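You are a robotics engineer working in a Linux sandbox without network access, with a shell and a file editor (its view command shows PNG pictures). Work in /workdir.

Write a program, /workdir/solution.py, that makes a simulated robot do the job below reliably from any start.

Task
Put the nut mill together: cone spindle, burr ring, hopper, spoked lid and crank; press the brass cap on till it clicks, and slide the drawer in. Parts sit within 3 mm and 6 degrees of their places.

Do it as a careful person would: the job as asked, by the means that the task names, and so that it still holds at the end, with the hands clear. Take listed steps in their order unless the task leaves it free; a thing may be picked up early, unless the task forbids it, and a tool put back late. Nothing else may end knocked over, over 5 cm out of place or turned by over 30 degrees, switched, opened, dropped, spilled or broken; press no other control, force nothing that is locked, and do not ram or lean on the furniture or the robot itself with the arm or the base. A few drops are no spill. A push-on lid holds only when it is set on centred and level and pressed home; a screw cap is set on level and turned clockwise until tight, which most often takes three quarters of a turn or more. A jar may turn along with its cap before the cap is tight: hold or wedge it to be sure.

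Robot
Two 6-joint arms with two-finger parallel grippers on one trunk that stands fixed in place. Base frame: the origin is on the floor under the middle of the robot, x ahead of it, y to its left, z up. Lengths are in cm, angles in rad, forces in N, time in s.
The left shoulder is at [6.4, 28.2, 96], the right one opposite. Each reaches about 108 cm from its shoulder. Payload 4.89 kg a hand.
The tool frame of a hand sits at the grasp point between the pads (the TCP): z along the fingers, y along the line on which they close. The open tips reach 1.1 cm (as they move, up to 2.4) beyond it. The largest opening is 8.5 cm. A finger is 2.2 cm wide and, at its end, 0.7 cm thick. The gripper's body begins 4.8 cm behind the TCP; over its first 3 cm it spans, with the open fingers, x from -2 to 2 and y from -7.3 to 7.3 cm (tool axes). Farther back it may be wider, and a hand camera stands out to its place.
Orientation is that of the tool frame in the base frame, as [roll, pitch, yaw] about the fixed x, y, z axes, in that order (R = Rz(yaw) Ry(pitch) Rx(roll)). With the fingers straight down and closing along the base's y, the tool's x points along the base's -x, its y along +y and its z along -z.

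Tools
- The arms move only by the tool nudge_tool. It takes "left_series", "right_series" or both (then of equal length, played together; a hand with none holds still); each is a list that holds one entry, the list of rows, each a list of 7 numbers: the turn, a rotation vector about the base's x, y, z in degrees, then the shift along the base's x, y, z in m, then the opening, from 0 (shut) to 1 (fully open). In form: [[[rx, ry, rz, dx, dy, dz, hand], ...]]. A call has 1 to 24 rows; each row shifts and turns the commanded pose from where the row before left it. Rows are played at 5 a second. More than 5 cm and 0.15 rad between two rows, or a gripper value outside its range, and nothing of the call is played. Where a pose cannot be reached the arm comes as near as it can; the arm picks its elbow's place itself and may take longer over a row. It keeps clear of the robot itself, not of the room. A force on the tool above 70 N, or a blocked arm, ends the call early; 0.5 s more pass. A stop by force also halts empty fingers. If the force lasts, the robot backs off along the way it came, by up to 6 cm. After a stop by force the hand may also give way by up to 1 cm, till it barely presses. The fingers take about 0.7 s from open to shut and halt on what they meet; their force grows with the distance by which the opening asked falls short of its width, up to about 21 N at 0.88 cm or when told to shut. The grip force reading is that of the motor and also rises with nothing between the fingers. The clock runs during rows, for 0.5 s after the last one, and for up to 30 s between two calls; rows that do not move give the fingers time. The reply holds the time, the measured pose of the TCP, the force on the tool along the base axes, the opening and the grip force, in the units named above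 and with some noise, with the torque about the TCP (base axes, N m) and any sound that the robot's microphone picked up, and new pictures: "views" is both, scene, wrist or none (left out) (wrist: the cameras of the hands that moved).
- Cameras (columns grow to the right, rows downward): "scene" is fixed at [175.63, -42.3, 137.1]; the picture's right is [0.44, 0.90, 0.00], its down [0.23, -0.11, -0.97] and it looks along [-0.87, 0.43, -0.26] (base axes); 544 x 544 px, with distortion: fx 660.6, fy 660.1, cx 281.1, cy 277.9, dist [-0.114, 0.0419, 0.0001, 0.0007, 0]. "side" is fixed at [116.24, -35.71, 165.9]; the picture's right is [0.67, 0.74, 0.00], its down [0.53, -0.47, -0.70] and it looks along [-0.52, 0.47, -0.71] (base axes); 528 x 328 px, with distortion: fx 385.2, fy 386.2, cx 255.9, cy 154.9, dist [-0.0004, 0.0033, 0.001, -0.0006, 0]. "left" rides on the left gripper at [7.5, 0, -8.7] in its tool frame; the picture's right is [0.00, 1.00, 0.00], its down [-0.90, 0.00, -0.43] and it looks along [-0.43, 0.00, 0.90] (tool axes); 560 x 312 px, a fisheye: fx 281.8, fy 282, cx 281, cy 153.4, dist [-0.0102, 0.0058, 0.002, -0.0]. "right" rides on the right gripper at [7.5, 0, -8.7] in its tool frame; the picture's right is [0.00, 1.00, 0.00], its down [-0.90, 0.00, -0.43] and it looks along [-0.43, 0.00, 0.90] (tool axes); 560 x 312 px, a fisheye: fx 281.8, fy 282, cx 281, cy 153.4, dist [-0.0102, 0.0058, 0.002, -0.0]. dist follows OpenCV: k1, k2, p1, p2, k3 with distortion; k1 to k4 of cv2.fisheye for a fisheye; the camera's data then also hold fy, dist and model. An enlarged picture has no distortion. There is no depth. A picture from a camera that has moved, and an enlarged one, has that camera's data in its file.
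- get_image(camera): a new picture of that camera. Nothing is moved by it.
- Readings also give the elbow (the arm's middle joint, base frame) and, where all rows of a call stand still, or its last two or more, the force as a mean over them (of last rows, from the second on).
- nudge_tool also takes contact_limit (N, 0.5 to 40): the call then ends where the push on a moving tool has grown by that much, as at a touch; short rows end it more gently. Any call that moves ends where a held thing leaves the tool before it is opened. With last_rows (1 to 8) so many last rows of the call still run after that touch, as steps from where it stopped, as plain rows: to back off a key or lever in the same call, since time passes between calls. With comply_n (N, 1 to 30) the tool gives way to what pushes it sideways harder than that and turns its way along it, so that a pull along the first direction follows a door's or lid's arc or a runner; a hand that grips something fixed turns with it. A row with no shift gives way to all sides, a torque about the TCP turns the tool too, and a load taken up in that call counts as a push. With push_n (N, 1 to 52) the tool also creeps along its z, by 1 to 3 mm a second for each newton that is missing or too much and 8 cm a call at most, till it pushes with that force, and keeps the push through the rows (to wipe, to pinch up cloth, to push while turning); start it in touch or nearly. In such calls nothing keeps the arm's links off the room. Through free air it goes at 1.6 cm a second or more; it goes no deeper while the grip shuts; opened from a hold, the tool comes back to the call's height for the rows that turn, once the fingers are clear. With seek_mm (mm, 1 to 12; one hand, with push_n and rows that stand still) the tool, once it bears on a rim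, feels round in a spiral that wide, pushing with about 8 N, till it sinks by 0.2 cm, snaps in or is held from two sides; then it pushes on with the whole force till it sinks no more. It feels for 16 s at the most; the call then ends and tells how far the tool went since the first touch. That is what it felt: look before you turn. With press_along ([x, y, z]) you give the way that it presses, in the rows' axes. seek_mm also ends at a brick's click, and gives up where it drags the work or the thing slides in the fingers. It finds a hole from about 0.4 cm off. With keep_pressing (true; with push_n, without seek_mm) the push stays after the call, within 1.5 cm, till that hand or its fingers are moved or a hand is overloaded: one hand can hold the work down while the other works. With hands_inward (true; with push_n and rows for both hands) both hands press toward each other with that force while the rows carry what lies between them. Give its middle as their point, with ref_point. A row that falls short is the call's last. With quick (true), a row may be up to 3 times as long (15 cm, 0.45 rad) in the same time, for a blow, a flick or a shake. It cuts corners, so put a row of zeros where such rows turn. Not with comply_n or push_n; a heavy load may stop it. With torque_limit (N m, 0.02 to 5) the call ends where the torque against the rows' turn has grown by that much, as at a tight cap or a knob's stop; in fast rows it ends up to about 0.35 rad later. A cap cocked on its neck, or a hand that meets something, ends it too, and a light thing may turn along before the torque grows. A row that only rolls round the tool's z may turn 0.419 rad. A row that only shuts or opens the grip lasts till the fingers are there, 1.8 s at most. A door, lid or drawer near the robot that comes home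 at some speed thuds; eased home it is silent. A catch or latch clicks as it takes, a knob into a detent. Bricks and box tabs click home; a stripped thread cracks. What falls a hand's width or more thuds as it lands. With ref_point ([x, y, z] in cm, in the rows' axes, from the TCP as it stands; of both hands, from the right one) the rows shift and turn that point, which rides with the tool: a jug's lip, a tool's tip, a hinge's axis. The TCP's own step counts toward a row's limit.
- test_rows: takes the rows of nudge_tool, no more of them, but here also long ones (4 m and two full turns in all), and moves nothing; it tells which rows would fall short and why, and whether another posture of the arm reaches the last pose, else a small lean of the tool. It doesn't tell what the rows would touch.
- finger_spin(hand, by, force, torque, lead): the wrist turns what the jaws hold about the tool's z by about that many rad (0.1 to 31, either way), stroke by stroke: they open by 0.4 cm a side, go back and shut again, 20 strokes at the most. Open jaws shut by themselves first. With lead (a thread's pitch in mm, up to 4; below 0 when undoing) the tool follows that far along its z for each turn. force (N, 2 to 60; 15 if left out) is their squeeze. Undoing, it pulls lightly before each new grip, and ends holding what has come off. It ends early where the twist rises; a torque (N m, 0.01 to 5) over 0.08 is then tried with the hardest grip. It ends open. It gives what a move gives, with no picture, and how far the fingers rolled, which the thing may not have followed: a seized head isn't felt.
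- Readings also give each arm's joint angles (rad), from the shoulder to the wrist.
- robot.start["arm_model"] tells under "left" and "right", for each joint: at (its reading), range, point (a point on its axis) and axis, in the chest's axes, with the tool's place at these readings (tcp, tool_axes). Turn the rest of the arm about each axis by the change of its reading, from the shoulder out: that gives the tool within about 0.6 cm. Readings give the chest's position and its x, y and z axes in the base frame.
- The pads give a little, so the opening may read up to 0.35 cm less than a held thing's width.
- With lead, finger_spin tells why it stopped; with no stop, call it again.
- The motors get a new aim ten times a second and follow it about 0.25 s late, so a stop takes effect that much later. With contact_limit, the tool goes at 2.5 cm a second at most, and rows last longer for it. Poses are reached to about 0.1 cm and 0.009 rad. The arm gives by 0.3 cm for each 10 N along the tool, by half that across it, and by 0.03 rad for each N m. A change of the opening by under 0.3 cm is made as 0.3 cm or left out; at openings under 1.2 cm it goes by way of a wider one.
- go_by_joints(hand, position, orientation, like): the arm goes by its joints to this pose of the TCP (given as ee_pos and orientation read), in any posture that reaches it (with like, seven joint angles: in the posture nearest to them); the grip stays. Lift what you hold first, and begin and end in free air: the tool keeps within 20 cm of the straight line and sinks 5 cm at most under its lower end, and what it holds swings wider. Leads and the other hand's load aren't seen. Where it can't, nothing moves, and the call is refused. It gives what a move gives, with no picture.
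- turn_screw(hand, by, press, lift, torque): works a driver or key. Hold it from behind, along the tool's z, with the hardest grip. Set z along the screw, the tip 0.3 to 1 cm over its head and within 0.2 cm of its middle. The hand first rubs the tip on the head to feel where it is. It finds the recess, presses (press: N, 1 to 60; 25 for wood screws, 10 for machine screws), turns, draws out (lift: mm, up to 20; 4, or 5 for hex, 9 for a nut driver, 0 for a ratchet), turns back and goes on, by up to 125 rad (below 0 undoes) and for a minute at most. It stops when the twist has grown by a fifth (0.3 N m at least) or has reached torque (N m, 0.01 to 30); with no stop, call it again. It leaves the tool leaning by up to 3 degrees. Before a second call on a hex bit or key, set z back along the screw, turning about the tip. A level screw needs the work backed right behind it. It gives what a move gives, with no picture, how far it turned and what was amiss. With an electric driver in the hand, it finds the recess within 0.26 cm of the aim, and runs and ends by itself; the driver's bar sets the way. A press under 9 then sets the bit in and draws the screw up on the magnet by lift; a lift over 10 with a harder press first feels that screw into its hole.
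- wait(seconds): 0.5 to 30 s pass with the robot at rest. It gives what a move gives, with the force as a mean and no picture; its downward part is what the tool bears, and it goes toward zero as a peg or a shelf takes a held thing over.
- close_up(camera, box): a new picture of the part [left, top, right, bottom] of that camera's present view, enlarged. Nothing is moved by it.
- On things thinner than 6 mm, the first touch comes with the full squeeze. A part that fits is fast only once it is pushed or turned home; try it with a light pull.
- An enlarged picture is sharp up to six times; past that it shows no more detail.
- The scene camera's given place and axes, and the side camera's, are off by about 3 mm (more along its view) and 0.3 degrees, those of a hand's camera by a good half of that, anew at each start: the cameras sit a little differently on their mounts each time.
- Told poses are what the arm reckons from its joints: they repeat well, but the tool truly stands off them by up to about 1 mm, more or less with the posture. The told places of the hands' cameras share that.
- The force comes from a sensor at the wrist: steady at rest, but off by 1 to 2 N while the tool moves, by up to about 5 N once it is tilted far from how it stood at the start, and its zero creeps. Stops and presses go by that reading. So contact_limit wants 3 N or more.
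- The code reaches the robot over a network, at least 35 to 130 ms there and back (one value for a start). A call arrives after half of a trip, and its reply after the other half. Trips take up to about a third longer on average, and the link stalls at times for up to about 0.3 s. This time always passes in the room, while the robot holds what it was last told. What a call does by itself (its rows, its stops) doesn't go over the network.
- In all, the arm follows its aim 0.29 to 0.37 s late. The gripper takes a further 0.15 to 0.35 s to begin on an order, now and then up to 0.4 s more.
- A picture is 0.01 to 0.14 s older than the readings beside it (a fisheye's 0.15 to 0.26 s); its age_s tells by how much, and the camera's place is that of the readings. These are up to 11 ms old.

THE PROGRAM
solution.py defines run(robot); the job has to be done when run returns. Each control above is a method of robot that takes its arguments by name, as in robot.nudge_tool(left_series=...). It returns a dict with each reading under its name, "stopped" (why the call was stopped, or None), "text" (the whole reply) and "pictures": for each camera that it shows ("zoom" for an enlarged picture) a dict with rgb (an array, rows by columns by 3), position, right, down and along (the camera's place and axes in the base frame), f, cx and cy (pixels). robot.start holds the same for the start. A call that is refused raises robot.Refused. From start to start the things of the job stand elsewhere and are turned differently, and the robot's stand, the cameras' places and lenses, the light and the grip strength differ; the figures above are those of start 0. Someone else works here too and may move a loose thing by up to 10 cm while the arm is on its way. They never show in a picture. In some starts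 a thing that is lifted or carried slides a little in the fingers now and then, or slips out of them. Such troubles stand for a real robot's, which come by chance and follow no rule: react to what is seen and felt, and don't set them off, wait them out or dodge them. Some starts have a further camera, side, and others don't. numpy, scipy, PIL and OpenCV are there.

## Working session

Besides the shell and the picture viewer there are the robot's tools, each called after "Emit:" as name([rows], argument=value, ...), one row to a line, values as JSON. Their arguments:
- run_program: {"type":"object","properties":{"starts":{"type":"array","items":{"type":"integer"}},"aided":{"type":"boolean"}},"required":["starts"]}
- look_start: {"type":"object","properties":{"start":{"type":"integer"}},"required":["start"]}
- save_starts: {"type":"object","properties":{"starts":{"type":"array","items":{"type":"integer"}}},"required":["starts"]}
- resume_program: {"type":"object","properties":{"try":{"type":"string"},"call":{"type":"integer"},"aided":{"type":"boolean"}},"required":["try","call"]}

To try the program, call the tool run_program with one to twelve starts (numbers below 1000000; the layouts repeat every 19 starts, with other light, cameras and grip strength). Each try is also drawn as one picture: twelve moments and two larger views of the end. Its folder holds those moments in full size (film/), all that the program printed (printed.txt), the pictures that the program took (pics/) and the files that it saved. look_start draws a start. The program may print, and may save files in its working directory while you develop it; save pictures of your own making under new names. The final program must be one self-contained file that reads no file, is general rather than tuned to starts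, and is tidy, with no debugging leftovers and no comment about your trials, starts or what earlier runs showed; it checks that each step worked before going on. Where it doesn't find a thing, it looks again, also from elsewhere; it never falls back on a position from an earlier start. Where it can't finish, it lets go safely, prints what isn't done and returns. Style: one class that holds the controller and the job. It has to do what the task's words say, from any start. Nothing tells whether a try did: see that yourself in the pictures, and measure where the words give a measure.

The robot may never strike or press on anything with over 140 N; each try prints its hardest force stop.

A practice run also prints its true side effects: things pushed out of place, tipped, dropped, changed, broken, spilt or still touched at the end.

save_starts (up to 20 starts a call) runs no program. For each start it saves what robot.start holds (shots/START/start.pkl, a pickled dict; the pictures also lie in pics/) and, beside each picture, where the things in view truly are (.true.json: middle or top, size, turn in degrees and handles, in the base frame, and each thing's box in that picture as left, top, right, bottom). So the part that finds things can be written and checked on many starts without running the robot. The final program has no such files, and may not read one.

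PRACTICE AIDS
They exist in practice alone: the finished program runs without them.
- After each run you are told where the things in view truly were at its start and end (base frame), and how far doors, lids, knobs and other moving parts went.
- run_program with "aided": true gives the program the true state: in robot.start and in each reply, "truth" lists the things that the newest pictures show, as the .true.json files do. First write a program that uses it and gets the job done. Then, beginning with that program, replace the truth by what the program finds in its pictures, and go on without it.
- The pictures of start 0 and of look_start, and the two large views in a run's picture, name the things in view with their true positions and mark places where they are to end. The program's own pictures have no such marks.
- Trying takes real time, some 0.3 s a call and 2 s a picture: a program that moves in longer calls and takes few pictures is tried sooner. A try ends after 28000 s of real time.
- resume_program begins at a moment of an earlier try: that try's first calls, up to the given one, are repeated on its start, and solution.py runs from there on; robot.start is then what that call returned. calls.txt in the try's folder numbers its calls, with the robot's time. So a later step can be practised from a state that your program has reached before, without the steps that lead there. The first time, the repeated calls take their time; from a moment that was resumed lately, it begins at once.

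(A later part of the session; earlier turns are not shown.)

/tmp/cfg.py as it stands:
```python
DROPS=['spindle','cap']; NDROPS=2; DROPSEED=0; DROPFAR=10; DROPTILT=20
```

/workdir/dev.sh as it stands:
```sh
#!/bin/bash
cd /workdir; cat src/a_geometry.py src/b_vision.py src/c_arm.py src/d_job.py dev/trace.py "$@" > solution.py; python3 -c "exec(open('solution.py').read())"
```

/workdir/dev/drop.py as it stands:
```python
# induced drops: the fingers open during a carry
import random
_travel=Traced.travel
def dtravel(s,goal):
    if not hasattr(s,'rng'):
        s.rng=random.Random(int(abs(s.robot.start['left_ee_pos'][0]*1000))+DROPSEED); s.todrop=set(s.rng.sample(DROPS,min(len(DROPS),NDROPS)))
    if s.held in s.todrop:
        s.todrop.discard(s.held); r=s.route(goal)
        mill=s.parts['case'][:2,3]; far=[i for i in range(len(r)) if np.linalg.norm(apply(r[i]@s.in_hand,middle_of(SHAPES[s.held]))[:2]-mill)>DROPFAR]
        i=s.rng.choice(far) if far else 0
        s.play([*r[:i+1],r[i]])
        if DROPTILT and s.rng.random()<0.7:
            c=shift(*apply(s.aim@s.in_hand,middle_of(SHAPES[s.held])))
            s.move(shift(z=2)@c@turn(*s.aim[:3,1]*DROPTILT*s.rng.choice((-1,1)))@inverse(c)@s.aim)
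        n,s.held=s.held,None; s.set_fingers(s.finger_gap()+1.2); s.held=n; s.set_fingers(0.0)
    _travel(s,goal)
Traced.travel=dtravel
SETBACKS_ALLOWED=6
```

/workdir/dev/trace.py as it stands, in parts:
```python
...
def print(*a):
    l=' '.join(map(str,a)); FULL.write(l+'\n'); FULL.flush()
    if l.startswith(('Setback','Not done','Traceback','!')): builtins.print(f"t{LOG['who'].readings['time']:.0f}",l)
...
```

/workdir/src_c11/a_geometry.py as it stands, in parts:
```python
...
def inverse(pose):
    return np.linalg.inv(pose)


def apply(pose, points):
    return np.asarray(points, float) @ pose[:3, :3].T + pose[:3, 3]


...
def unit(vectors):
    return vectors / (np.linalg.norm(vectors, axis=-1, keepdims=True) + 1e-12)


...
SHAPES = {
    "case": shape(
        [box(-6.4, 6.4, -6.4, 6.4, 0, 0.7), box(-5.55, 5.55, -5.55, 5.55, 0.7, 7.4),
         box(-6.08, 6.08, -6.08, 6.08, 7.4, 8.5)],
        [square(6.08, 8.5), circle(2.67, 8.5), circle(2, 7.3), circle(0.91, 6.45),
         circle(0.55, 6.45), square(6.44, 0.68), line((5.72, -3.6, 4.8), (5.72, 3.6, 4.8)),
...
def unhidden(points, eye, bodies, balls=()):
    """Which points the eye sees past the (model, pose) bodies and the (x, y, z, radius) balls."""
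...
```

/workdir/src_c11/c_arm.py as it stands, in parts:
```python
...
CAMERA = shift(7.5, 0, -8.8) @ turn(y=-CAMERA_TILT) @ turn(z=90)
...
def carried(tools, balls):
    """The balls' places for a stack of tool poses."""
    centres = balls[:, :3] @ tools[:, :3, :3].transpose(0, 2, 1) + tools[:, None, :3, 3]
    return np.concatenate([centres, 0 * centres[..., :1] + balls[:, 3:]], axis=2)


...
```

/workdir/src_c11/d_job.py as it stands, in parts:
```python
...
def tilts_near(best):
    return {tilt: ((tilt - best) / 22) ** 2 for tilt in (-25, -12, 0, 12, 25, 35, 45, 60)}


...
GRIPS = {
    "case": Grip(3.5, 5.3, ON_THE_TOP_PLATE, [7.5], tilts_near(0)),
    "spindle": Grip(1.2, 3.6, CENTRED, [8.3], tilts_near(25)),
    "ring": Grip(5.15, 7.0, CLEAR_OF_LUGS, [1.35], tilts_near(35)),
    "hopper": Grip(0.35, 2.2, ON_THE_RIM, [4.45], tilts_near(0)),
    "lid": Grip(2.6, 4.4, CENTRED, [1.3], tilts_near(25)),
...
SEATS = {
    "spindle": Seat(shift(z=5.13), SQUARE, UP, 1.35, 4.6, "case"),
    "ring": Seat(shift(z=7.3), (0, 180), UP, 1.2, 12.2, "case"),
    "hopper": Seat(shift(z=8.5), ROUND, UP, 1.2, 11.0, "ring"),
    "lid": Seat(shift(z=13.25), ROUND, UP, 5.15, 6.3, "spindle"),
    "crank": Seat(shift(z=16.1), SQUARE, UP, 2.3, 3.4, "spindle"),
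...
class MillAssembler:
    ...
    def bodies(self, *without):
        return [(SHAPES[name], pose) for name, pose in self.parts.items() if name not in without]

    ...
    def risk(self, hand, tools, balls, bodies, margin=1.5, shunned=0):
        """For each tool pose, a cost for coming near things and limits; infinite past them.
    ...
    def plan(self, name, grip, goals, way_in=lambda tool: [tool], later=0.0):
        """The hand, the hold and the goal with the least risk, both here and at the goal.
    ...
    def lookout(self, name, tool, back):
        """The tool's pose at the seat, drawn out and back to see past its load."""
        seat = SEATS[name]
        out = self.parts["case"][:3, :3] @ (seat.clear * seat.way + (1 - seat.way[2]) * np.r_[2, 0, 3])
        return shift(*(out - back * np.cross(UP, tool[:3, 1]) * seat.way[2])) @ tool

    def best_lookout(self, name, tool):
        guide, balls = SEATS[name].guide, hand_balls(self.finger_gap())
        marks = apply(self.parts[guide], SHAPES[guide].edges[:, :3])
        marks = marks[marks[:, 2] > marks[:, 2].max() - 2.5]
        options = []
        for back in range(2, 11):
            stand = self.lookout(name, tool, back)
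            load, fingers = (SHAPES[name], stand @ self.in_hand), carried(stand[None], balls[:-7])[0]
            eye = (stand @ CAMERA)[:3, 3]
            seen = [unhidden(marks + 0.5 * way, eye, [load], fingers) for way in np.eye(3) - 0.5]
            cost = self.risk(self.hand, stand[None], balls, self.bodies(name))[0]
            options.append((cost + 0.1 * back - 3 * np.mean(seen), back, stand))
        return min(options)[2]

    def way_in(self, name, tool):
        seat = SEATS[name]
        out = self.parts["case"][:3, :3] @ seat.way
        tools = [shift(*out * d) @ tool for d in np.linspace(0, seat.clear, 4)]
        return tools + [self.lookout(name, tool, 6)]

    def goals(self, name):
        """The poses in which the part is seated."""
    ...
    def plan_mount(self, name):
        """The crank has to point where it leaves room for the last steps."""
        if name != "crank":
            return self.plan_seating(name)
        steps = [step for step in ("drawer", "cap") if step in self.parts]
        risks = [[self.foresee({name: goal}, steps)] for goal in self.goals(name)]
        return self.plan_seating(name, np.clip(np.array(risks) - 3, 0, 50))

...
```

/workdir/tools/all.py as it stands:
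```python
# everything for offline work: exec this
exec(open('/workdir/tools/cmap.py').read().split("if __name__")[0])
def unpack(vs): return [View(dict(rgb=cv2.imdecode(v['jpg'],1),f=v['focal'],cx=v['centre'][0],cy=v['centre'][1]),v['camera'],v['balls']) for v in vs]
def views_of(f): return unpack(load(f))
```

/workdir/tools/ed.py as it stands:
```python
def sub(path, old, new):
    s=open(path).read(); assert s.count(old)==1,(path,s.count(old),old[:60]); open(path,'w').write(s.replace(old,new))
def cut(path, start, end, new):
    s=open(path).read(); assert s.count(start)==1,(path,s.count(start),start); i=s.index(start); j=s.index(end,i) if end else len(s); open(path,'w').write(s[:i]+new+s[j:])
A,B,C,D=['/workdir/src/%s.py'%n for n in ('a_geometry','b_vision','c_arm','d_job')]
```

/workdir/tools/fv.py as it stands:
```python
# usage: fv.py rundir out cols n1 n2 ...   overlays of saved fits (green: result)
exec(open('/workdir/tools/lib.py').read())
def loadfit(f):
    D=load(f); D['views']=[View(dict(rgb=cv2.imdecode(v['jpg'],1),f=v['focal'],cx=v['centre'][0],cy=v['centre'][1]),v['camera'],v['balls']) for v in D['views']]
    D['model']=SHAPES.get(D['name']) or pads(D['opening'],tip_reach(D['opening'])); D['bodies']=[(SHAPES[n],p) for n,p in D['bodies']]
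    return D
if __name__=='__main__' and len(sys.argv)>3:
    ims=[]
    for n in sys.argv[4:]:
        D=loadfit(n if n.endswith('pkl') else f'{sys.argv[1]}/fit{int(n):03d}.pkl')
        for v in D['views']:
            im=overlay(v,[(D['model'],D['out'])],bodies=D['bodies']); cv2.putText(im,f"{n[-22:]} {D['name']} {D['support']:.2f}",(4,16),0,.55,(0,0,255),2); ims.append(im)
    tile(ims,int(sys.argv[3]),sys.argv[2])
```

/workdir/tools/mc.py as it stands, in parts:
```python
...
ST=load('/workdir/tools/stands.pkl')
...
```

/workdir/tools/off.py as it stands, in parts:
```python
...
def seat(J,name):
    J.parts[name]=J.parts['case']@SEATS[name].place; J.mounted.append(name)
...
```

```bash
cd /workdir; grep -v "^   far" runs/036_start143/log.txt | awk '/PLAN hopper/{p=1} /PLAN lid/{p=0} p' | grep -v "^   [a-z]* \[" | cut -c1-130 | head -24; echo; awk '/PLAN lid/{p=1} /PLAN drawer/{p=0} p' runs/036_start148/log.txt | grep "spindle\|PLAN\|SEAT\|stop" | cut -c1-130
```

```text
PLAN hopper t402 left head 60->56 tilt -25->-25 cost 3.0 goal [66.95 12.33 98.53] yaw -4.3 lean 0.0
   fit039 hopper sup 0.95 [62.79 -3.2  89.92] yaw 0.0 lean 0.0 d [ 0.19 -0.08 -0.08] r [ 0.   -0.    0.01]
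   fit040 hopper sup 0.92 [62.8  -3.2  89.92] yaw 0.0 lean 0.0 d [ 0.01  0.01 -0.01] r [ 0. -0.  0.]
   fit041 hopper sup 0.45 [63.01 -3.41 92.97] yaw -1.1 lean 3.3 d [ 0.2  -0.23  0.13] r [-3.27 -0.61 -1.04]
   fit042 hopper sup 0.42 [62.9  -3.68 91.64] yaw -0.7 lean 4.1 d [ 0.09 -0.5  -0.5 ] r [-4.2  -0.28 -0.69]
   fit043 hopper sup 0.40 [62.74 -3.38 91.4 ] yaw -0.1 lean 1.3 d [-0.06 -0.2   0.06] r [-1.43  0.3  -0.04]
   fit044 hopper sup 0.91 [63.62 -3.38 92.3 ] yaw -2.0 lean 7.8 d [ 0.33 -1.05 -0.37] r [-8.93 -2.51 -2.6 ]
   fit045 hopper sup 0.39 [62.58 -3.78 92.73] yaw 0.1 lean 4.9 d [0.27 0.26 0.15] r [ 3.81 -3.61  0.42]
   fit046 hopper sup 0.36 [63.47 -2.16 93.22] yaw -0.8 lean 13.2 d [-0.29 -0.64  0.23] r [-5.89  3.71 -0.16]
   fit047 hopper sup 0.31 [61.91 -4.82 92.85] yaw -2.2 lean 20.4 d [0.08 0.06 0.08] r [-0.38  0.39 -0.49]
   fit048 hopper sup 0.36 [64.59 -0.58 93.98] yaw -6.0 lean 33.9 d [0.4  0.18 0.53] r [ 2.6  -2.83 -1.83]
   fit049 hopper sup 0.34 [61.33 -5.78 93.19] yaw -4.1 lean 31.2 d [-0.04 -0.12  0.04] r [-1.19  0.74 -0.17]
   fit050 hopper sup 0.91 [63.64 -3.38 92.32] yaw -2.0 lean 8.0 d [0.02 0.   0.01] r [-0.04 -0.11 -0.08]
   fit051 hopper sup 0.91 [63.63 -3.38 92.31] yaw -2.1 lean 7.9 d [0.01 0.   0.7 ] r [ 0.03 -0.07 -0.16]
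   fit052 hopper sup 0.45 [62.91 -3.74 91.81] yaw -0.3 lean 5.5 d [-0.71 -0.36  1.01] r [-1.18  2.52  1.5 ]
   fit053 hopper sup 0.92 [63.64 -3.38 92.32] yaw -2.4 lean 8.0 d [-0.51 -0.92  0.13] r [-8.61  4.91 -0.51]
   fit054 hopper sup 0.91 [63.64 -3.38 92.31] yaw -1.7 lean 7.9 d [0.56 0.94 0.31] r [ 8.59 -5.07  0.29]
   fit055 hopper sup 0.34 [64.17 -2.17 92.68] yaw -3.5 lean 20.2 d [-0.49 -0.59  0.12] r [-3.12  3.    1.28]
   fit056 hopper sup 0.38 [63.1  -3.79 91.78] yaw -2.0 lean 8.5 d [ 0.56  1.45 -0.42] r [ 9.56 -4.67 -0.71]
   fit057 hopper sup 0.42 [65.07 -0.63 93.79] yaw -9.6 lean 41.6 d [-0.06  0.13  0.69] r [ 6.89 -3.22  2.06]
   fit058 hopper sup 0.31 [62.15 -6.   92.52] yaw -1.8 lean 26.0 d [ 0.12  0.13 -0.05] r [ 1.1  -0.78 -0.02]
   fit059 hopper sup 0.89 [ 63.72   7.45 109.56] yaw -4.4 lean 1.3 d [-0.01  0.14  0.04] r [1.01 0.33 0.09]
   fit060 hopper sup 0.89 [ 63.71   7.45 109.56] yaw -4.3 lean 1.3 d [-0.01  0.14  0.74] r [1.03 0.36 0.13]
   fit061 hopper sup 0.40 [ 63.16   7.09 109.02] yaw -4.1 lean 7.3 d [-0.57 -0.22  1.  ] r [-3.46  6.28  0.61]

PLAN lid t395 right head 43->48 tilt 25->25 cost 1.2 goal [ 64.79  -3.04 103.17] yaw 17.8 lean 0.0
   fit085 spindle sup 0.92 [64.83 -2.88 95.04] yaw 90.3 lean 0.3 d [0.07 0.21 0.  ] r [-0.05 -0.   -2.5 ]
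   fit086 spindle sup 0.94 [64.85 -2.91 95.04] yaw 90.3 lean 0.4 d [ 0.01 -0.03  0.  ] r [-0.12 -0.06 -0.05]
   t467 [4.0] stop=in row 9 (right hand): touch p [ 64.45  -3.16 107.34] off [-0.03  0.03  0.47] F [-1.0, -1.7, -0.6] T [0.19, -0.
SEAT lid [0.04 0.   0.09] 0.4
   fit089 spindle sup 0.88 [64.83 -2.93 95.21] yaw 87.7 lean 0.3 d [-0.03  0.04 -0.  ] r [ 0.16  0.06 -2.2 ]
   fit090 spindle sup 0.88 [64.83 -2.92 95.21] yaw 87.7 lean 0.3 d [-0.    0.01 -0.  ] r [ 0.04  0.01 -0.07]
PLAN crank t474 right head -61->-47 tilt 25->25 cost 2.7 goal [ 64.86  -2.87 106.19] yaw -2.3 lean 0.0
   fit095 spindle sup 0.97 [64.81 -3.06 95.21] yaw 86.5 lean 0.2 d [-0.01 -0.14  0.  ] r [ 0.13 -0.   -1.15]
   fit096 spindle sup 0.97 [64.81 -3.05 95.21] yaw 86.5 lean 0.2 d [-0.01  0.01 -0.  ] r [ 0.04  0.04 -0.  ]
   t528 [4.0] stop=in row 6 (right hand): touch p [ 64.57  -2.67 109.1 ] off [-0.02  0.    0.36] F [-0.2, 1.3, 0.2] T [-0.13, 0.0,
SEAT crank [ 0.01 -0.07  0.15] 4.2
PLAN cap t535 left head 30->27 tilt 25->25 cost 2.9 goal [ 64.83  -3.   107.61] yaw -3.5 lean 0.0
   fit103 spindle sup 0.86 [64.86 -2.82 95.21] yaw 87.6 lean 0.1 d [ 0.07  0.19 -0.  ] r [ 0.1  -0.08  1.05]
   fit104 spindle sup 0.88 [64.88 -2.82 95.21] yaw 87.7 lean 0.1 d [ 0.02 -0.    0.  ] r [ 0.   -0.09  0.13]
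   t578 [4.0] stop=in row 15 (left hand): touch p [ 64.47  -3.01 110.45] off [ 0.04 -0.01  0.23] F [-0.1, -1.0, 1.6] T [0.06, -0.0
   t580 [10, [0, 0, -1]] stop=None p [ 64.39  -3.05 110.43] off [-0.06 -0.05 -0.  ] F [-0.3, -0.9, 9.3] T [0.06, -0.02, 0.0] op 2.
   t583 [15, [0, 0, -1]] stop=None p [ 64.39  -3.08 110.34] off [-0.03 -0.05 -0.09] F [0.0, -1.0, 12.6] T [0.07, -0.1, 0.0] op 2.0
SEAT cap [-0.02 -0.05 -0.13] 0.9
```

```bash
cd /workdir; grep -v "^   far" runs/036_start143/log.txt | grep -B4 -A3 "^Setback" | tail -8 | cut -c1-130; N=$(grep -B6 "^Setback" runs/036_start143/log.txt | tail -7 | grep -o "fit[0-9]* \(ring\|case\)" | cut -c4-6 | tr '\n' ' '); echo $N; python3 tools/fv.py runs/036_start143 /tmp/o.png 3 $N; for r in runs/03[346]_*; do awk '/^truly|nut mill/{print}' /dev/null; done; grep -h "fit.* spindle" runs/036_start148/log.txt | head -0
```

```text
   fit066 hopper sup 0.43 [ 65.45   9.95 110.88] yaw -11.7 lean 36.3 d [-0.03  0.1   0.76] r [ 5.95 -2.76  0.9 ]
   fit067 hopper sup 0.28 [ 62.13   4.63 109.92] yaw -4.7 lean 30.6 d [ 0.01 -0.   -0.05] r [-0.82  0.24 -0.24]
   fit068 case sup 0.99 [67.2  12.34 89.91] yaw 160.7 lean 0.0 d [ 0.23 -0.02 -0.11] r [ 0. -0. -0.]
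   fit069 ring sup 0.00 [67.22 12.29 97.27] yaw 161.2 lean 1.2 d [0. 0. 0.] r [0. 0. 0.]
Setback: the ring is not where it was.
   fit070 hopper sup 0.95 [62.82 -3.1  92.92] yaw -0.1 lean 0.3 d [-0.02  0.07  0.02] r [0.42 0.22 0.05]
   fit071 hopper sup 0.95 [62.82 -3.1  92.91] yaw -0.1 lean 0.4 d [-0.03  0.07  0.72] r [0.44 0.25 0.09]
   fit072 hopper sup 0.86 [62.7  -3.09 92.84] yaw 0.3 lean 0.9 d [-0.14  0.08  1.45] r [0.9  0.54 0.46]
068 069
```

View /tmp/o.png

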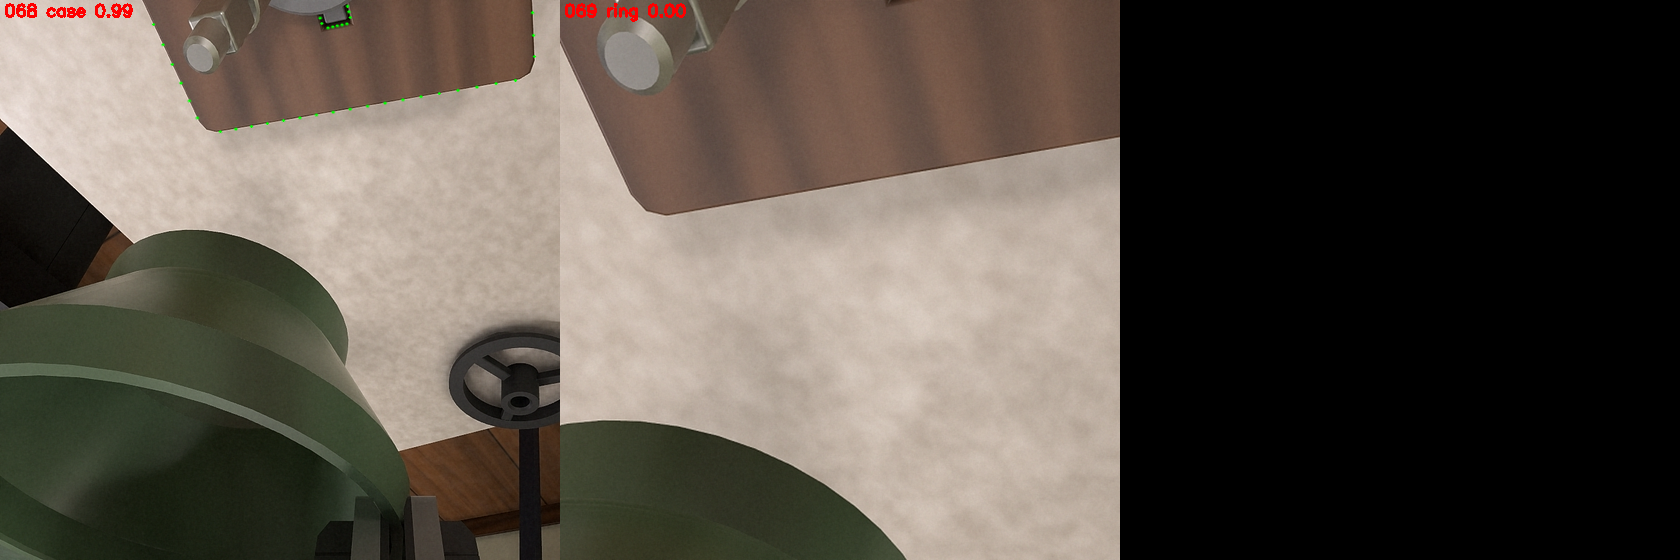

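```bash
cd /workdir; grep -h "PLAN hopper" runs/03[0346]_*/log.txt | awk '{print $8,$10}' | sort | uniq -c; cat > /tmp/p.py <<'EOF'
import sys; sys.argv=['x']
exec(open('/workdir/tools/mc.py').read().split("if __name__=='__main__' and len(sys.argv)>2")[0])
L=10; J=job(L); J.parts=dict(ST[L][0]); J.clutter=cKDTree(ST[L][1]); J.work_area=ST[L][2]; seat(J,'spindle'); seat(J,'ring')
for t in (-25,-12,0,12,25,35):
    print(t,J.plan('hopper',GRIPS['hopper']._replace(tilts={t:0}),J.goals('hopper'),lambda tool:J.way_in('hopper',tool)).cost)
EOF
timeout 500 python3 /tmp/p.py
```

```text
      1 -0->-0 2.5
      5 -0->0 2.4
      1 -0->0 2.6
      3 -25->-25 2.9
      8 -25->-25 3.0
      2 0->-0 2.4
      2 0->0 2.3
      2 0->0 2.4
      1 19->-45 1.1
      8 25->25 2.9
      8 25->25 3.0
-25 1.7206431924672492
-12 10.110738846272369
0 5.405375255444502
12 10.110738846272707
25 1.720643192467234
35 0.9379536305238335
```

```bash
cd /workdir; cat > /tmp/e.py <<'EOF'
exec(open('/workdir/tools/ed.py').read())
sub(D,"ON_THE_RIM, [4.45], tilts_near(0))","ON_THE_RIM, [4.45], tilts_near(5))")
cut(D,"        for back in range(2, 11):","        return min(options)[2]","""        for back in (-4, -2, *range(2, 11)):
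            stand = self.lookout(name, tool, back)
            load, fingers = (SHAPES[name], stand @ self.in_hand), carried(stand[None], balls[:-7])[0]
            eye = (stand @ CAMERA)[:3, 3]
            seen = [unhidden(marks + 0.5 * way, eye, [load], fingers) for way in np.eye(3) - 0.5]
            in_view = np.abs(unit(apply(inverse(stand @ CAMERA), marks))[:, 1]) < 0.48
            cost = self.risk(self.hand, stand[None], balls, self.bodies(name))[0]
            options.append((cost + 0.1 * abs(back) - 3 * np.mean(seen * in_view), back, stand))
""")
EOF
python3 /tmp/e.py; cat > /tmp/p.py <<'EOF'
import sys; sys.argv=['x']
exec(open('/workdir/tools/mc.py').read().split("if __name__=='__main__' and len(sys.argv)>2")[0])
L=10; J=job(L); J.parts=dict(ST[L][0]); J.clutter=cKDTree(ST[L][1]); J.work_area=ST[L][2]
for name in SEATS:
  o=[]
  for t in (-25,-12,0,12,25,35,45,60):
    p=J.plan(name,GRIPS[name]._replace(tilts={t:0}),J.goals(name),lambda tool:J.way_in(name,tool))
    if np.isinf(p.cost): continue
    J.hand=p.hand; J.readings[p.hand+'_opening']=GRIPS[name].width; J.in_hand=inverse(p.hold); tool=p.goal@p.hold
    s=J.best_lookout(name,tool); back=min((-4,-2,*range(2,11)),key=lambda b:np.abs(J.lookout(name,tool,b)-s).sum())
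    g=SEATS[name].guide; marks=apply(J.parts[g],SHAPES[g].edges[:,:3]); marks=marks[marks[:,2]>marks[:,2].max()-2.5]
    o.append('%d: b%d %.1f'%(t,back,(np.abs(unit(apply(inverse(s@CAMERA),marks))[:,1])<0.48).mean()))
  print(name,o)
  if name=='crank': J.parts[name]=J.plan_mount(name).goal; J.mounted.append(name)
  else: seat(J,name)
EOF
timeout 500 python3 /tmp/p.py
```

```text
spindle ['-25: b2 0.8', '-12: b2 0.9', '0: b2 1.0', '12: b3 1.0', '25: b4 1.0', '35: b5 1.0', '45: b7 1.0', '60: b10 1.0']
ring ['-25: b-2 0.9', '25: b8 1.0', '35: b7 1.0', '45: b2 1.0', '60: b5 1.0']
hopper ['-25: b-2 1.0', '-12: b2 1.0', '0: b3 1.0', '12: b7 1.0', '25: b10 1.0', '35: b2 1.0', '45: b2 1.0', '60: b5 1.0']
lid ['-25: b4 1.0', '-12: b5 1.0', '0: b2 1.0', '12: b6 1.0', '25: b-4 1.0', '35: b8 1.0', '45: b-2 1.0', '60: b-2 1.0']
crank ['-25: b2 1.0', '-12: b2 1.0', '0: b2 1.0', '12: b2 1.0', '25: b2 1.0', '35: b3 1.0', '45: b4 1.0', '60: b-2 1.0']
cap ['-25: b2 1.0', '-12: b2 1.0', '0: b2 1.0', '12: b2 1.0', '25: b2 1.0', '35: b-2 1.0', '45: b-2 1.0', '60: b-2 1.0']
drawer ['25: b-4 0.0', '35: b-4 0.0', '45: b-4 0.1']
```

```bash
cd /workdir; cat > /tmp/e.py <<'EOF'
exec(open('/workdir/tools/ed.py').read())
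sub(D,"        for back in (-4, -2, *range(2, 11)):","        for rank, back in enumerate([*range(2, 11), -2, -4]):")
sub(D,"options.append((cost + 0.1 * abs(back) - 3 * np.mean(seen * in_view), back, stand))","options.append((cost + 0.1 * rank - 3 * np.mean(seen * in_view), rank, stand))")
EOF
python3 /tmp/e.py; timeout 500 python3 /tmp/p.py; echo "DROPS=['ring','hopper','cap','crank','lid','drawer']; NDROPS=2; DROPSEED=1; DROPFAR=10; DROPTILT=35" > /tmp/cfg.py; ./dev.sh /tmp/cfg.py dev/drop.py; rm -f log.txt
```

```text
spindle ['-25: b2 0.8', '-12: b2 0.9', '0: b2 1.0', '12: b3 1.0', '25: b4 1.0', '35: b5 1.0', '45: b7 1.0', '60: b10 1.0']
ring ['-25: b-2 0.9', '25: b8 1.0', '35: b7 1.0', '45: b2 1.0', '60: b5 1.0']
hopper ['-25: b-2 1.0', '-12: b2 1.0', '0: b3 1.0', '12: b7 1.0', '25: b10 1.0', '35: b2 1.0', '45: b2 1.0', '60: b5 1.0']
lid ['-25: b4 1.0', '-12: b5 1.0', '0: b2 1.0', '12: b6 1.0', '25: b3 1.0', '35: b8 1.0', '45: b4 1.0', '60: b10 1.0']
crank ['-25: b2 1.0', '-12: b2 1.0', '0: b2 1.0', '12: b2 1.0', '25: b2 1.0', '35: b3 1.0', '45: b4 1.0', '60: b5 1.0']
cap ['-25: b2 1.0', '-12: b2 1.0', '0: b2 1.0', '12: b2 1.0', '25: b2 1.0', '35: b3 1.0', '45: b3 1.0', '60: b5 1.0']
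drawer ['25: b-4 0.0', '35: b-4 0.0', '45: b-4 0.1']
```

Emit:
run_program(starts=[2,4,6,7,10,13,109,110])

```text
start 2: the program ran to its end; ended at 1584 s after 550 calls; force stops 0; side effects: none; picture: runs/037_start2/film.png
truly, at the start (base frame, cm): nut mill case middle [76.1, 8.0, 94.2], turned -74.0 degrees; cone spindle middle [84.2, 21.7, 97.1], turned -89.0 degrees; burr ring middle [63.0, -1.8, 91.2], turned -87.0 degrees; hopper middle [83.9, -9.5, 92.7], turned -81.0 degrees; spoked lid middle [69.1, -23.5, 91.3], turned 138.0 degrees; crank middle [91.4, 29.1, 92.0], turned 180.0 degrees; mill drawer middle [70.9, 27.0, 92.2], turned -87.0 degrees; brass cap middle [93.4, 18.1, 90.9], turned 118.0 degrees
truly, at the end (base frame, cm): nut mill case middle [76.1, 8.0, 94.2], turned -74.0 degrees; cone spindle middle [76.1, 8.0, 101.7], turned -72.0 degrees; burr ring middle [76.1, 8.0, 98.5], turned -74.0 degrees; hopper middle [76.1, 8.0, 101.2], turned -77.0 degrees; spoked lid middle [76.2, 8.0, 104.6], turned 152.0 degrees; crank middle [70.0, 32.8, 91.3], turned -67.0 degrees; mill drawer middle [71.0, 27.4, 92.2], turned -87.0 degrees; brass cap middle [93.4, 18.1, 90.9], turned 118.0 degrees
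truly, parts that move: kitchen scale tare button slides from 0 (shut) to 2 (open) mm: -0 at the start, -0 to -0 on the way, -0 at the end
t346 Setback: the lid is not where it was.
t545 !SLIP lid at [ 77.78  -1.75 111.82] yaw 41.1 lean 34.8 case [76.15  7.9 ] heard 
t545 Setback: the lid slipped out of the fingers.
t820 !SLIP crank at [78.28 25.24 97.42] yaw 148.7 lean 34.8 case [76.21  8.04] heard 
t820 Setback: the crank slipped out of the fingers.
t1045 Setback: the crank is not to be seen.
t1298 Setback: the crank is not to be seen.
t1546 Setback: the crank is not to be seen.
t1584 Not done: mounting the crank, mounting the cap, mounting the drawer, shutting the drawer

start 4: the program ran to its end; ended at 985 s after 415 calls; force stops 0; side effects: none; picture: runs/037_start4/film.png
truly, at the start (base frame, cm): nut mill case middle [73.7, 7.1, 94.2], turned -82.0 degrees; cone spindle middle [75.3, 24.3, 97.1], turned -113.0 degrees; burr ring middle [60.0, 1.7, 91.2], turned -17.0 degrees; hopper middle [76.3, -11.4, 92.7], turned 35.0 degrees; spoked lid middle [60.7, -10.8, 91.3], turned 77.0 degrees; crank middle [64.9, 43.4, 92.0], turned -77.0 degrees; mill drawer middle [61.1, 24.2, 92.2], turned -172.0 degrees; brass cap middle [86.6, 15.1, 90.9], turned 16.0 degrees; spindle block middle [75.3, 24.3, 90.9], turned -113.0 degrees
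truly, at the end (base frame, cm): nut mill case middle [73.7, 7.1, 94.2], turned -82.0 degrees; cone spindle middle [73.7, 7.1, 101.7], turned -79.0 degrees; burr ring middle [73.8, 7.1, 98.5], turned -83.0 degrees; hopper middle [73.7, 7.1, 101.2], turned 41.0 degrees; spoked lid middle [73.7, 7.1, 104.6], turned 102.0 degrees; crank middle [74.5, 2.9, 107.8], turned -79.0 degrees; mill drawer middle [71.2, 6.7, 93.2], turned -82.0 degrees; brass cap middle [73.7, 7.0, 108.3], turned 12.0 degrees
truly, parts that move: kitchen scale tare button slides from 0 (shut) to 2 (open) mm: -0 at the start, -0 to -0 on the way, -0 at the end
t216 !SLIP ring at [58.9   9.75 92.94] yaw 46.4 lean 0.5 case [73.65  7.06] heard 
t216 Setback: the ring slipped out of the fingers.
t524 !SLIP lid at [60.05 -4.61 97.39] yaw 110.4 lean 0.4 case [73.85  7.1 ] heard 
t524 Setback: the lid slipped out of the fingers.

start 6: the program ran to its end; ended at 298 s after 128 calls; force stops 0; side effects: none; picture: runs/037_start6/film.png
truly, at the start (base frame, cm): nut mill case middle [82.5, 4.7, 94.2], turned -89.0 degrees; cone spindle middle [83.7, 23.7, 97.1], turned -76.0 degrees; burr ring middle [70.3, -4.0, 91.2], turned 49.0 degrees; hopper middle [87.9, -16.2, 92.7], turned 84.0 degrees; spoked lid middle [73.5, -19.3, 91.3], turned -147.0 degrees; crank middle [78.3, 41.3, 92.0], turned -93.0 degrees; mill drawer middle [70.9, 24.3, 92.2], turned 23.0 degrees; brass cap middle [93.0, 6.9, 90.9], turned 21.0 degrees
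truly, at the end (base frame, cm): nut mill case middle [82.4, 0.7, 94.2], turned -88.0 degrees; cone spindle middle [82.4, 0.7, 101.7], turned -86.0 degrees; burr ring middle [70.0, -3.7, 92.6], turned 31.0 degrees; hopper middle [87.9, -16.2, 92.7], turned 84.0 degrees; spoked lid middle [73.5, -19.3, 91.3], turned -147.0 degrees; crank middle [78.3, 41.3, 92.0], turned -93.0 degrees; mill drawer middle [70.9, 24.3, 92.2], turned 23.0 degrees; brass cap middle [93.0, 6.9, 90.9], turned 21.0 degrees
truly, parts that move: kitchen scale tare button slides from 0 (shut) to 2 (open) mm: -0 at the start, -0 to -0 on the way, -0 at the end
t278 !SLIP ring at [ 73.73  -4.68 102.73] yaw 167.2 lean 34.9 case [82.37  0.65] heard 
t278 Setback: the ring slipped out of the fingers.
t280 Setback: there is no way within the arm's reach.
t284 Setback: there is no way within the arm's reach.
t287 Setback: there is no way within the arm's reach.
t291 Setback: there is no way within the arm's reach.
t295 Setback: there is no way within the arm's reach.
t298 Setback: there is no way within the arm's reach.
t298 Not done: mounting the ring, mounting the hopper, mounting the lid, mounting the crank, mounting the cap, mounting the drawer, shutting the drawer

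start 7: the program ran to its end; ended at 1226 s after 511 calls; force stops 0; side effects: none; picture: runs/037_start7/film.png
truly, at the start (base frame, cm): nut mill case middle [78.9, 14.5, 94.2], turned -93.0 degrees; cone spindle middle [79.6, 31.3, 97.1], turned -127.0 degrees; burr ring middle [65.6, 5.6, 91.2], turned -63.0 degrees; hopper middle [78.6, -1.9, 92.7], turned -156.0 degrees; spoked lid middle [65.4, -15.7, 91.3], turned 100.0 degrees; crank middle [90.5, 18.8, 92.0], turned -88.0 degrees; mill drawer middle [64.5, 19.3, 92.2], turned -9.0 degrees; brass cap middle [76.5, 38.9, 90.9], turned -51.0 degrees; spindle block middle [79.6, 31.3, 90.9], turned -127.0 degrees
truly, at the end (base frame, cm): nut mill case middle [78.9, 14.5, 94.2], turned -93.0 degrees; cone spindle middle [78.9, 14.4, 101.7], turned -93.0 degrees; burr ring middle [78.9, 14.6, 98.5], turned -93.0 degrees; hopper middle [78.9, 14.5, 101.2], turned -161.0 degrees; spoked lid middle [78.9, 14.4, 104.6], turned 99.0 degrees; crank middle [78.7, 10.1, 107.7], turned -93.0 degrees; mill drawer middle [64.5, 19.3, 92.2], turned -9.0 degrees; brass cap middle [79.7, 24.5, 91.0], turned 67.0 degrees
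truly, parts that move: kitchen scale tare button slides from 0 (shut) to 2 (open) mm: -0 at the start, -0 to -0 on the way, -0 at the end
t229 !SLIP ring at [67.44  5.76 99.06] yaw 9.5 lean 0.3 case [78.82 14.4 ] heard 
t229 Setback: the ring slipped out of the fingers.
t660 !SLIP cap at [71.99 26.05 99.11] yaw -1.9 lean 0.2 case [78.89 14.37] heard 
t660 Setback: the cap slipped out of the fingers.
t770 Setback: no hand can take the cap to its place.
t909 Setback: no hand can take the cap to its place.
t1048 Setback: no hand can take the cap to its place.
t1188 Setback: no hand can take the cap to its place.
t1226 Not done: mounting the cap, mounting the drawer, shutting the drawer

start 10: the program ran to its end; ended at 231 s after 110 calls; force stops 0; side effects: none; picture: runs/037_start10/film.png
truly, at the start (base frame, cm): nut mill case middle [67.1, 12.3, 94.2], turned -109.0 degrees; cone spindle middle [72.8, 27.4, 97.1], turned -82.0 degrees; burr ring middle [53.1, 11.5, 91.2], turned -126.0 degrees; hopper middle [62.7, -3.2, 92.7], turned -84.0 degrees; spoked lid middle [60.8, -17.9, 91.3], turned 82.0 degrees; crank middle [59.4, 47.7, 92.0], turned -95.0 degrees; mill drawer middle [57.6, 29.9, 92.2], turned -102.0 degrees; brass cap middle [49.2, 45.9, 90.9], turned 134.0 degrees
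truly, at the end (base frame, cm): nut mill case middle [67.1, 12.3, 94.2], turned -109.0 degrees; cone spindle middle [67.0, 12.3, 101.7], turned -110.0 degrees; burr ring middle [55.8, 6.8, 91.2], turned -171.0 degrees; hopper middle [62.7, -3.2, 92.7], turned -84.0 degrees; spoked lid middle [60.8, -17.9, 91.3], turned 82.0 degrees; crank middle [59.4, 47.7, 92.0], turned -95.0 degrees; mill drawer middle [57.6, 29.9, 92.2], turned -102.0 degrees; brass cap middle [49.2, 45.9, 90.9], turned 134.0 degrees
truly, parts that move: kitchen scale tare button slides from 0 (shut) to 2 (open) mm: -0 at the start, -0 to -0 on the way, -0 at the end
t211 !SLIP ring at [52.32 16.49 99.12] yaw 157.9 lean 35.0 case [67.02 12.22] heard 
t211 Setback: the ring slipped out of the fingers.
t214 Setback: there is no way within the arm's reach.
t218 Setback: there is no way within the arm's reach.
t221 Setback: there is no way within the arm's reach.
t224 Setback: there is no way within the arm's reach.
t228 Setback: there is no way within the arm's reach.
t231 Setback: there is no way within the arm's reach.
t231 Not done: mounting the ring, mounting the hopper, mounting the lid, mounting the crank, mounting the cap, mounting the drawer, shutting the drawer

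start 13: the program ran to its end; ended at 1300 s after 441 calls; force stops 0; side effects: none; picture: runs/037_start13/film.png
truly, at the start (base frame, cm): nut mill case middle [63.9, 4.7, 94.2], turned -93.0 degrees; cone spindle middle [72.0, 17.2, 97.1], turned -95.0 degrees; burr ring middle [49.4, -7.3, 91.2], turned 117.0 degrees; hopper middle [61.3, -11.8, 92.7], turned -99.0 degrees; spoked lid middle [64.8, -26.0, 91.3], turned -157.0 degrees; crank middle [56.4, 26.7, 92.0], turned -106.0 degrees; mill drawer middle [50.2, 10.2, 92.2], turned 172.0 degrees; brass cap middle [54.6, 35.9, 90.9], turned -73.0 degrees; spindle block middle [72.0, 17.2, 90.9], turned -95.0 degrees; teaspoon middle [78.5, -22.0, 90.7], turned -82.0 degrees; dried date middle [80.2, -5.6, 91.5], turned -95.0 degrees; kitchen scale tare button middle [88.4, -26.5, 91.9], slid to -0.0 (shut 0.0, open 0.2); dried date middle [82.3, -5.7, 91.4], turned -88.0 degrees; date dish middle [82.5, -5.5, 91.4], turned -90.0 degrees; drinking glass middle [84.5, 6.0, 95.5], turned -90.0 degrees
truly, at the end (base frame, cm): nut mill case middle [63.9, 4.7, 94.2], turned -93.0 degrees; cone spindle middle [63.9, 4.7, 101.7], turned -96.0 degrees; burr ring middle [51.3, 1.5, 92.6], turned -180.0 degrees; hopper middle [61.3, -11.8, 92.7], turned -99.0 degrees; spoked lid middle [64.8, -26.0, 91.3], turned -157.0 degrees; crank middle [56.4, 26.7, 92.0], turned -106.0 degrees; mill drawer middle [50.1, 10.6, 92.2], turned 172.0 degrees; brass cap middle [54.6, 35.9, 90.9], turned -73.0 degrees
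truly, parts that move: kitchen scale tare button slides from 0 (shut) to 2 (open) mm: -0 at the start, -0 to -0 on the way, -0 at the end; hanging ring turns from -80 (shut) to 80 (open) degrees: -0 at the start, -0 to -0 on the way, -0 at the end
t218 !SLIP ring at [ 57.29  -5.18 100.36] yaw 13.9 lean 0.1 case [63.76  4.82] heard 
t218 Setback: the ring slipped out of the fingers.
t451 Setback: the ring is not to be seen.
t591 Setback: no hand can take the ring to its place.
t762 Setback: no hand can take the ring to its place.
t1011 Setback: the ring is not to be seen.
t1262 Setback: the ring is not to be seen.
t1300 Not done: mounting the ring, mounting the hopper, mounting the lid, mounting the crank, mounting the cap, mounting the drawer, shutting the drawer

start 109: the program ran to its end; ended at 1703 s after 676 calls; force stops 0; side effects: none; picture: runs/037_start109/film.png
truly, at the start (base frame, cm): nut mill case middle [71.3, -6.5, 94.2], turned -105.0 degrees; cone spindle middle [84.3, 10.4, 97.1], turned -108.0 degrees; burr ring middle [58.0, -9.8, 91.2], turned -65.0 degrees; hopper middle [77.9, -28.7, 92.7], turned 19.0 degrees; spoked lid middle [62.9, -29.0, 91.3], turned 93.0 degrees; crank middle [87.4, 20.2, 92.0], turned 166.0 degrees; mill drawer middle [66.8, 17.9, 92.2], turned -70.0 degrees; brass cap middle [74.8, 29.5, 90.9], turned 113.0 degrees
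truly, at the end (base frame, cm): nut mill case middle [69.4, -8.2, 94.2], turned -105.0 degrees; cone spindle middle [69.3, -8.1, 101.7], turned 18.0 degrees; burr ring middle [69.3, -8.2, 98.5], turned -105.0 degrees; hopper middle [69.3, -8.1, 101.2], turned 21.0 degrees; spoked lid middle [69.3, -8.0, 104.6], turned 110.0 degrees; crank middle [68.0, -3.9, 107.7], turned 108.0 degrees; mill drawer middle [66.9, -7.7, 93.2], turned -105.0 degrees; brass cap middle [69.3, -7.9, 108.3], turned 91.0 degrees
truly, parts that move: hanging ring turns from -80 (shut) to 80 (open) degrees: -0 at the start, -0 to -0 on the way, -0 at the end; kitchen scale tare button slides from 0 (shut) to 2 (open) mm: -0 at the start, -0 to -0 on the way, -0 at the end
t161 !SLIP spindle at [ 70.62  -1.11 101.4 ] yaw 74.1 lean 0.4 case [71.39 -6.52] heard 
t161 Setback: the spindle slipped out of the fingers.
t376 Setback: the spindle is not where it was.
t763 !SLIP lid at [ 65.56 -25.13 100.18] yaw 2.3 lean 0.1 case [69.55 -8.18] heard 
t763 Setback: the lid slipped out of the fingers.
t1100 !SLIP cap at [74.97 29.48 92.98] yaw 0.0 lean 0.1 case [69.39 -8.3 ] heard 
t1100 Setback: the cap slipped out of the fingers.
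t1261 !SLIP cap at [73.84 24.74 98.13] yaw 5.6 lean 34.9 case [69.51 -8.22] heard 
t1261 Setback: the cap slipped out of the fingers.

start 110: the program ran to its end; ended at 1625 s after 602 calls; force stops 0; side effects: mill cap on the floor; picture: runs/037_start110/film.png
truly, at the start (base frame, cm): nut mill case middle [64.7, -2.8, 94.2], turned 164.0 degrees; cone spindle middle [75.9, 15.2, 97.1], turned -97.0 degrees; burr ring middle [52.5, -30.4, 91.2], turned 103.0 degrees; hopper middle [73.3, -17.8, 92.7], turned -91.0 degrees; spoked lid middle [63.7, -31.2, 91.3], turned -18.0 degrees; crank middle [60.4, 10.2, 92.0], turned -16.0 degrees; mill drawer middle [63.0, 29.9, 92.2], turned 63.0 degrees; brass cap middle [60.5, 18.2, 90.9], turned 169.0 degrees
truly, at the end (base frame, cm): nut mill case middle [64.9, -2.9, 94.2], turned -177.0 degrees; cone spindle middle [65.0, -2.9, 101.7], turned -86.0 degrees; burr ring middle [64.9, -2.9, 98.5], turned -177.0 degrees; hopper middle [64.8, -2.9, 101.2], turned -87.0 degrees; spoked lid middle [65.0, -2.9, 104.6], turned 3.0 degrees; crank middle [69.3, -2.5, 107.6], turned 4.0 degrees; mill drawer middle [63.0, 29.9, 92.2], turned 63.0 degrees; brass cap middle [50.6, -64.8, 1.0], turned -54.0 degrees
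truly, parts that move: hanging ring turns from -80 (shut) to 80 (open) degrees: -0 at the start, -0 to -0 on the way, -0 at the end; kitchen scale tare button slides from 0 (shut) to 2 (open) mm: -0 at the start, -0 to -0 on the way, -0 at the end
t424 !SLIP lid at [ 58.32 -20.51 106.54] yaw 23.7 lean 34.9 case [64.86 -3.08] heard 
t424 Setback: the lid slipped out of the fingers.
t730 !SLIP cap at [ 63.83  10.01 102.38] yaw -5.8 lean 34.9 case [64.67 -2.93] heard 
t730 Setback: the cap slipped out of the fingers.
t955 Setback: the cap is not to be seen.
t1175 Setback: the cap is not to be seen.
t1394 Setback: the cap is not to be seen.
t1607 Setback: the cap is not to be seen.
t1625 Not done: mounting the cap, mounting the drawer, shutting the drawer
```

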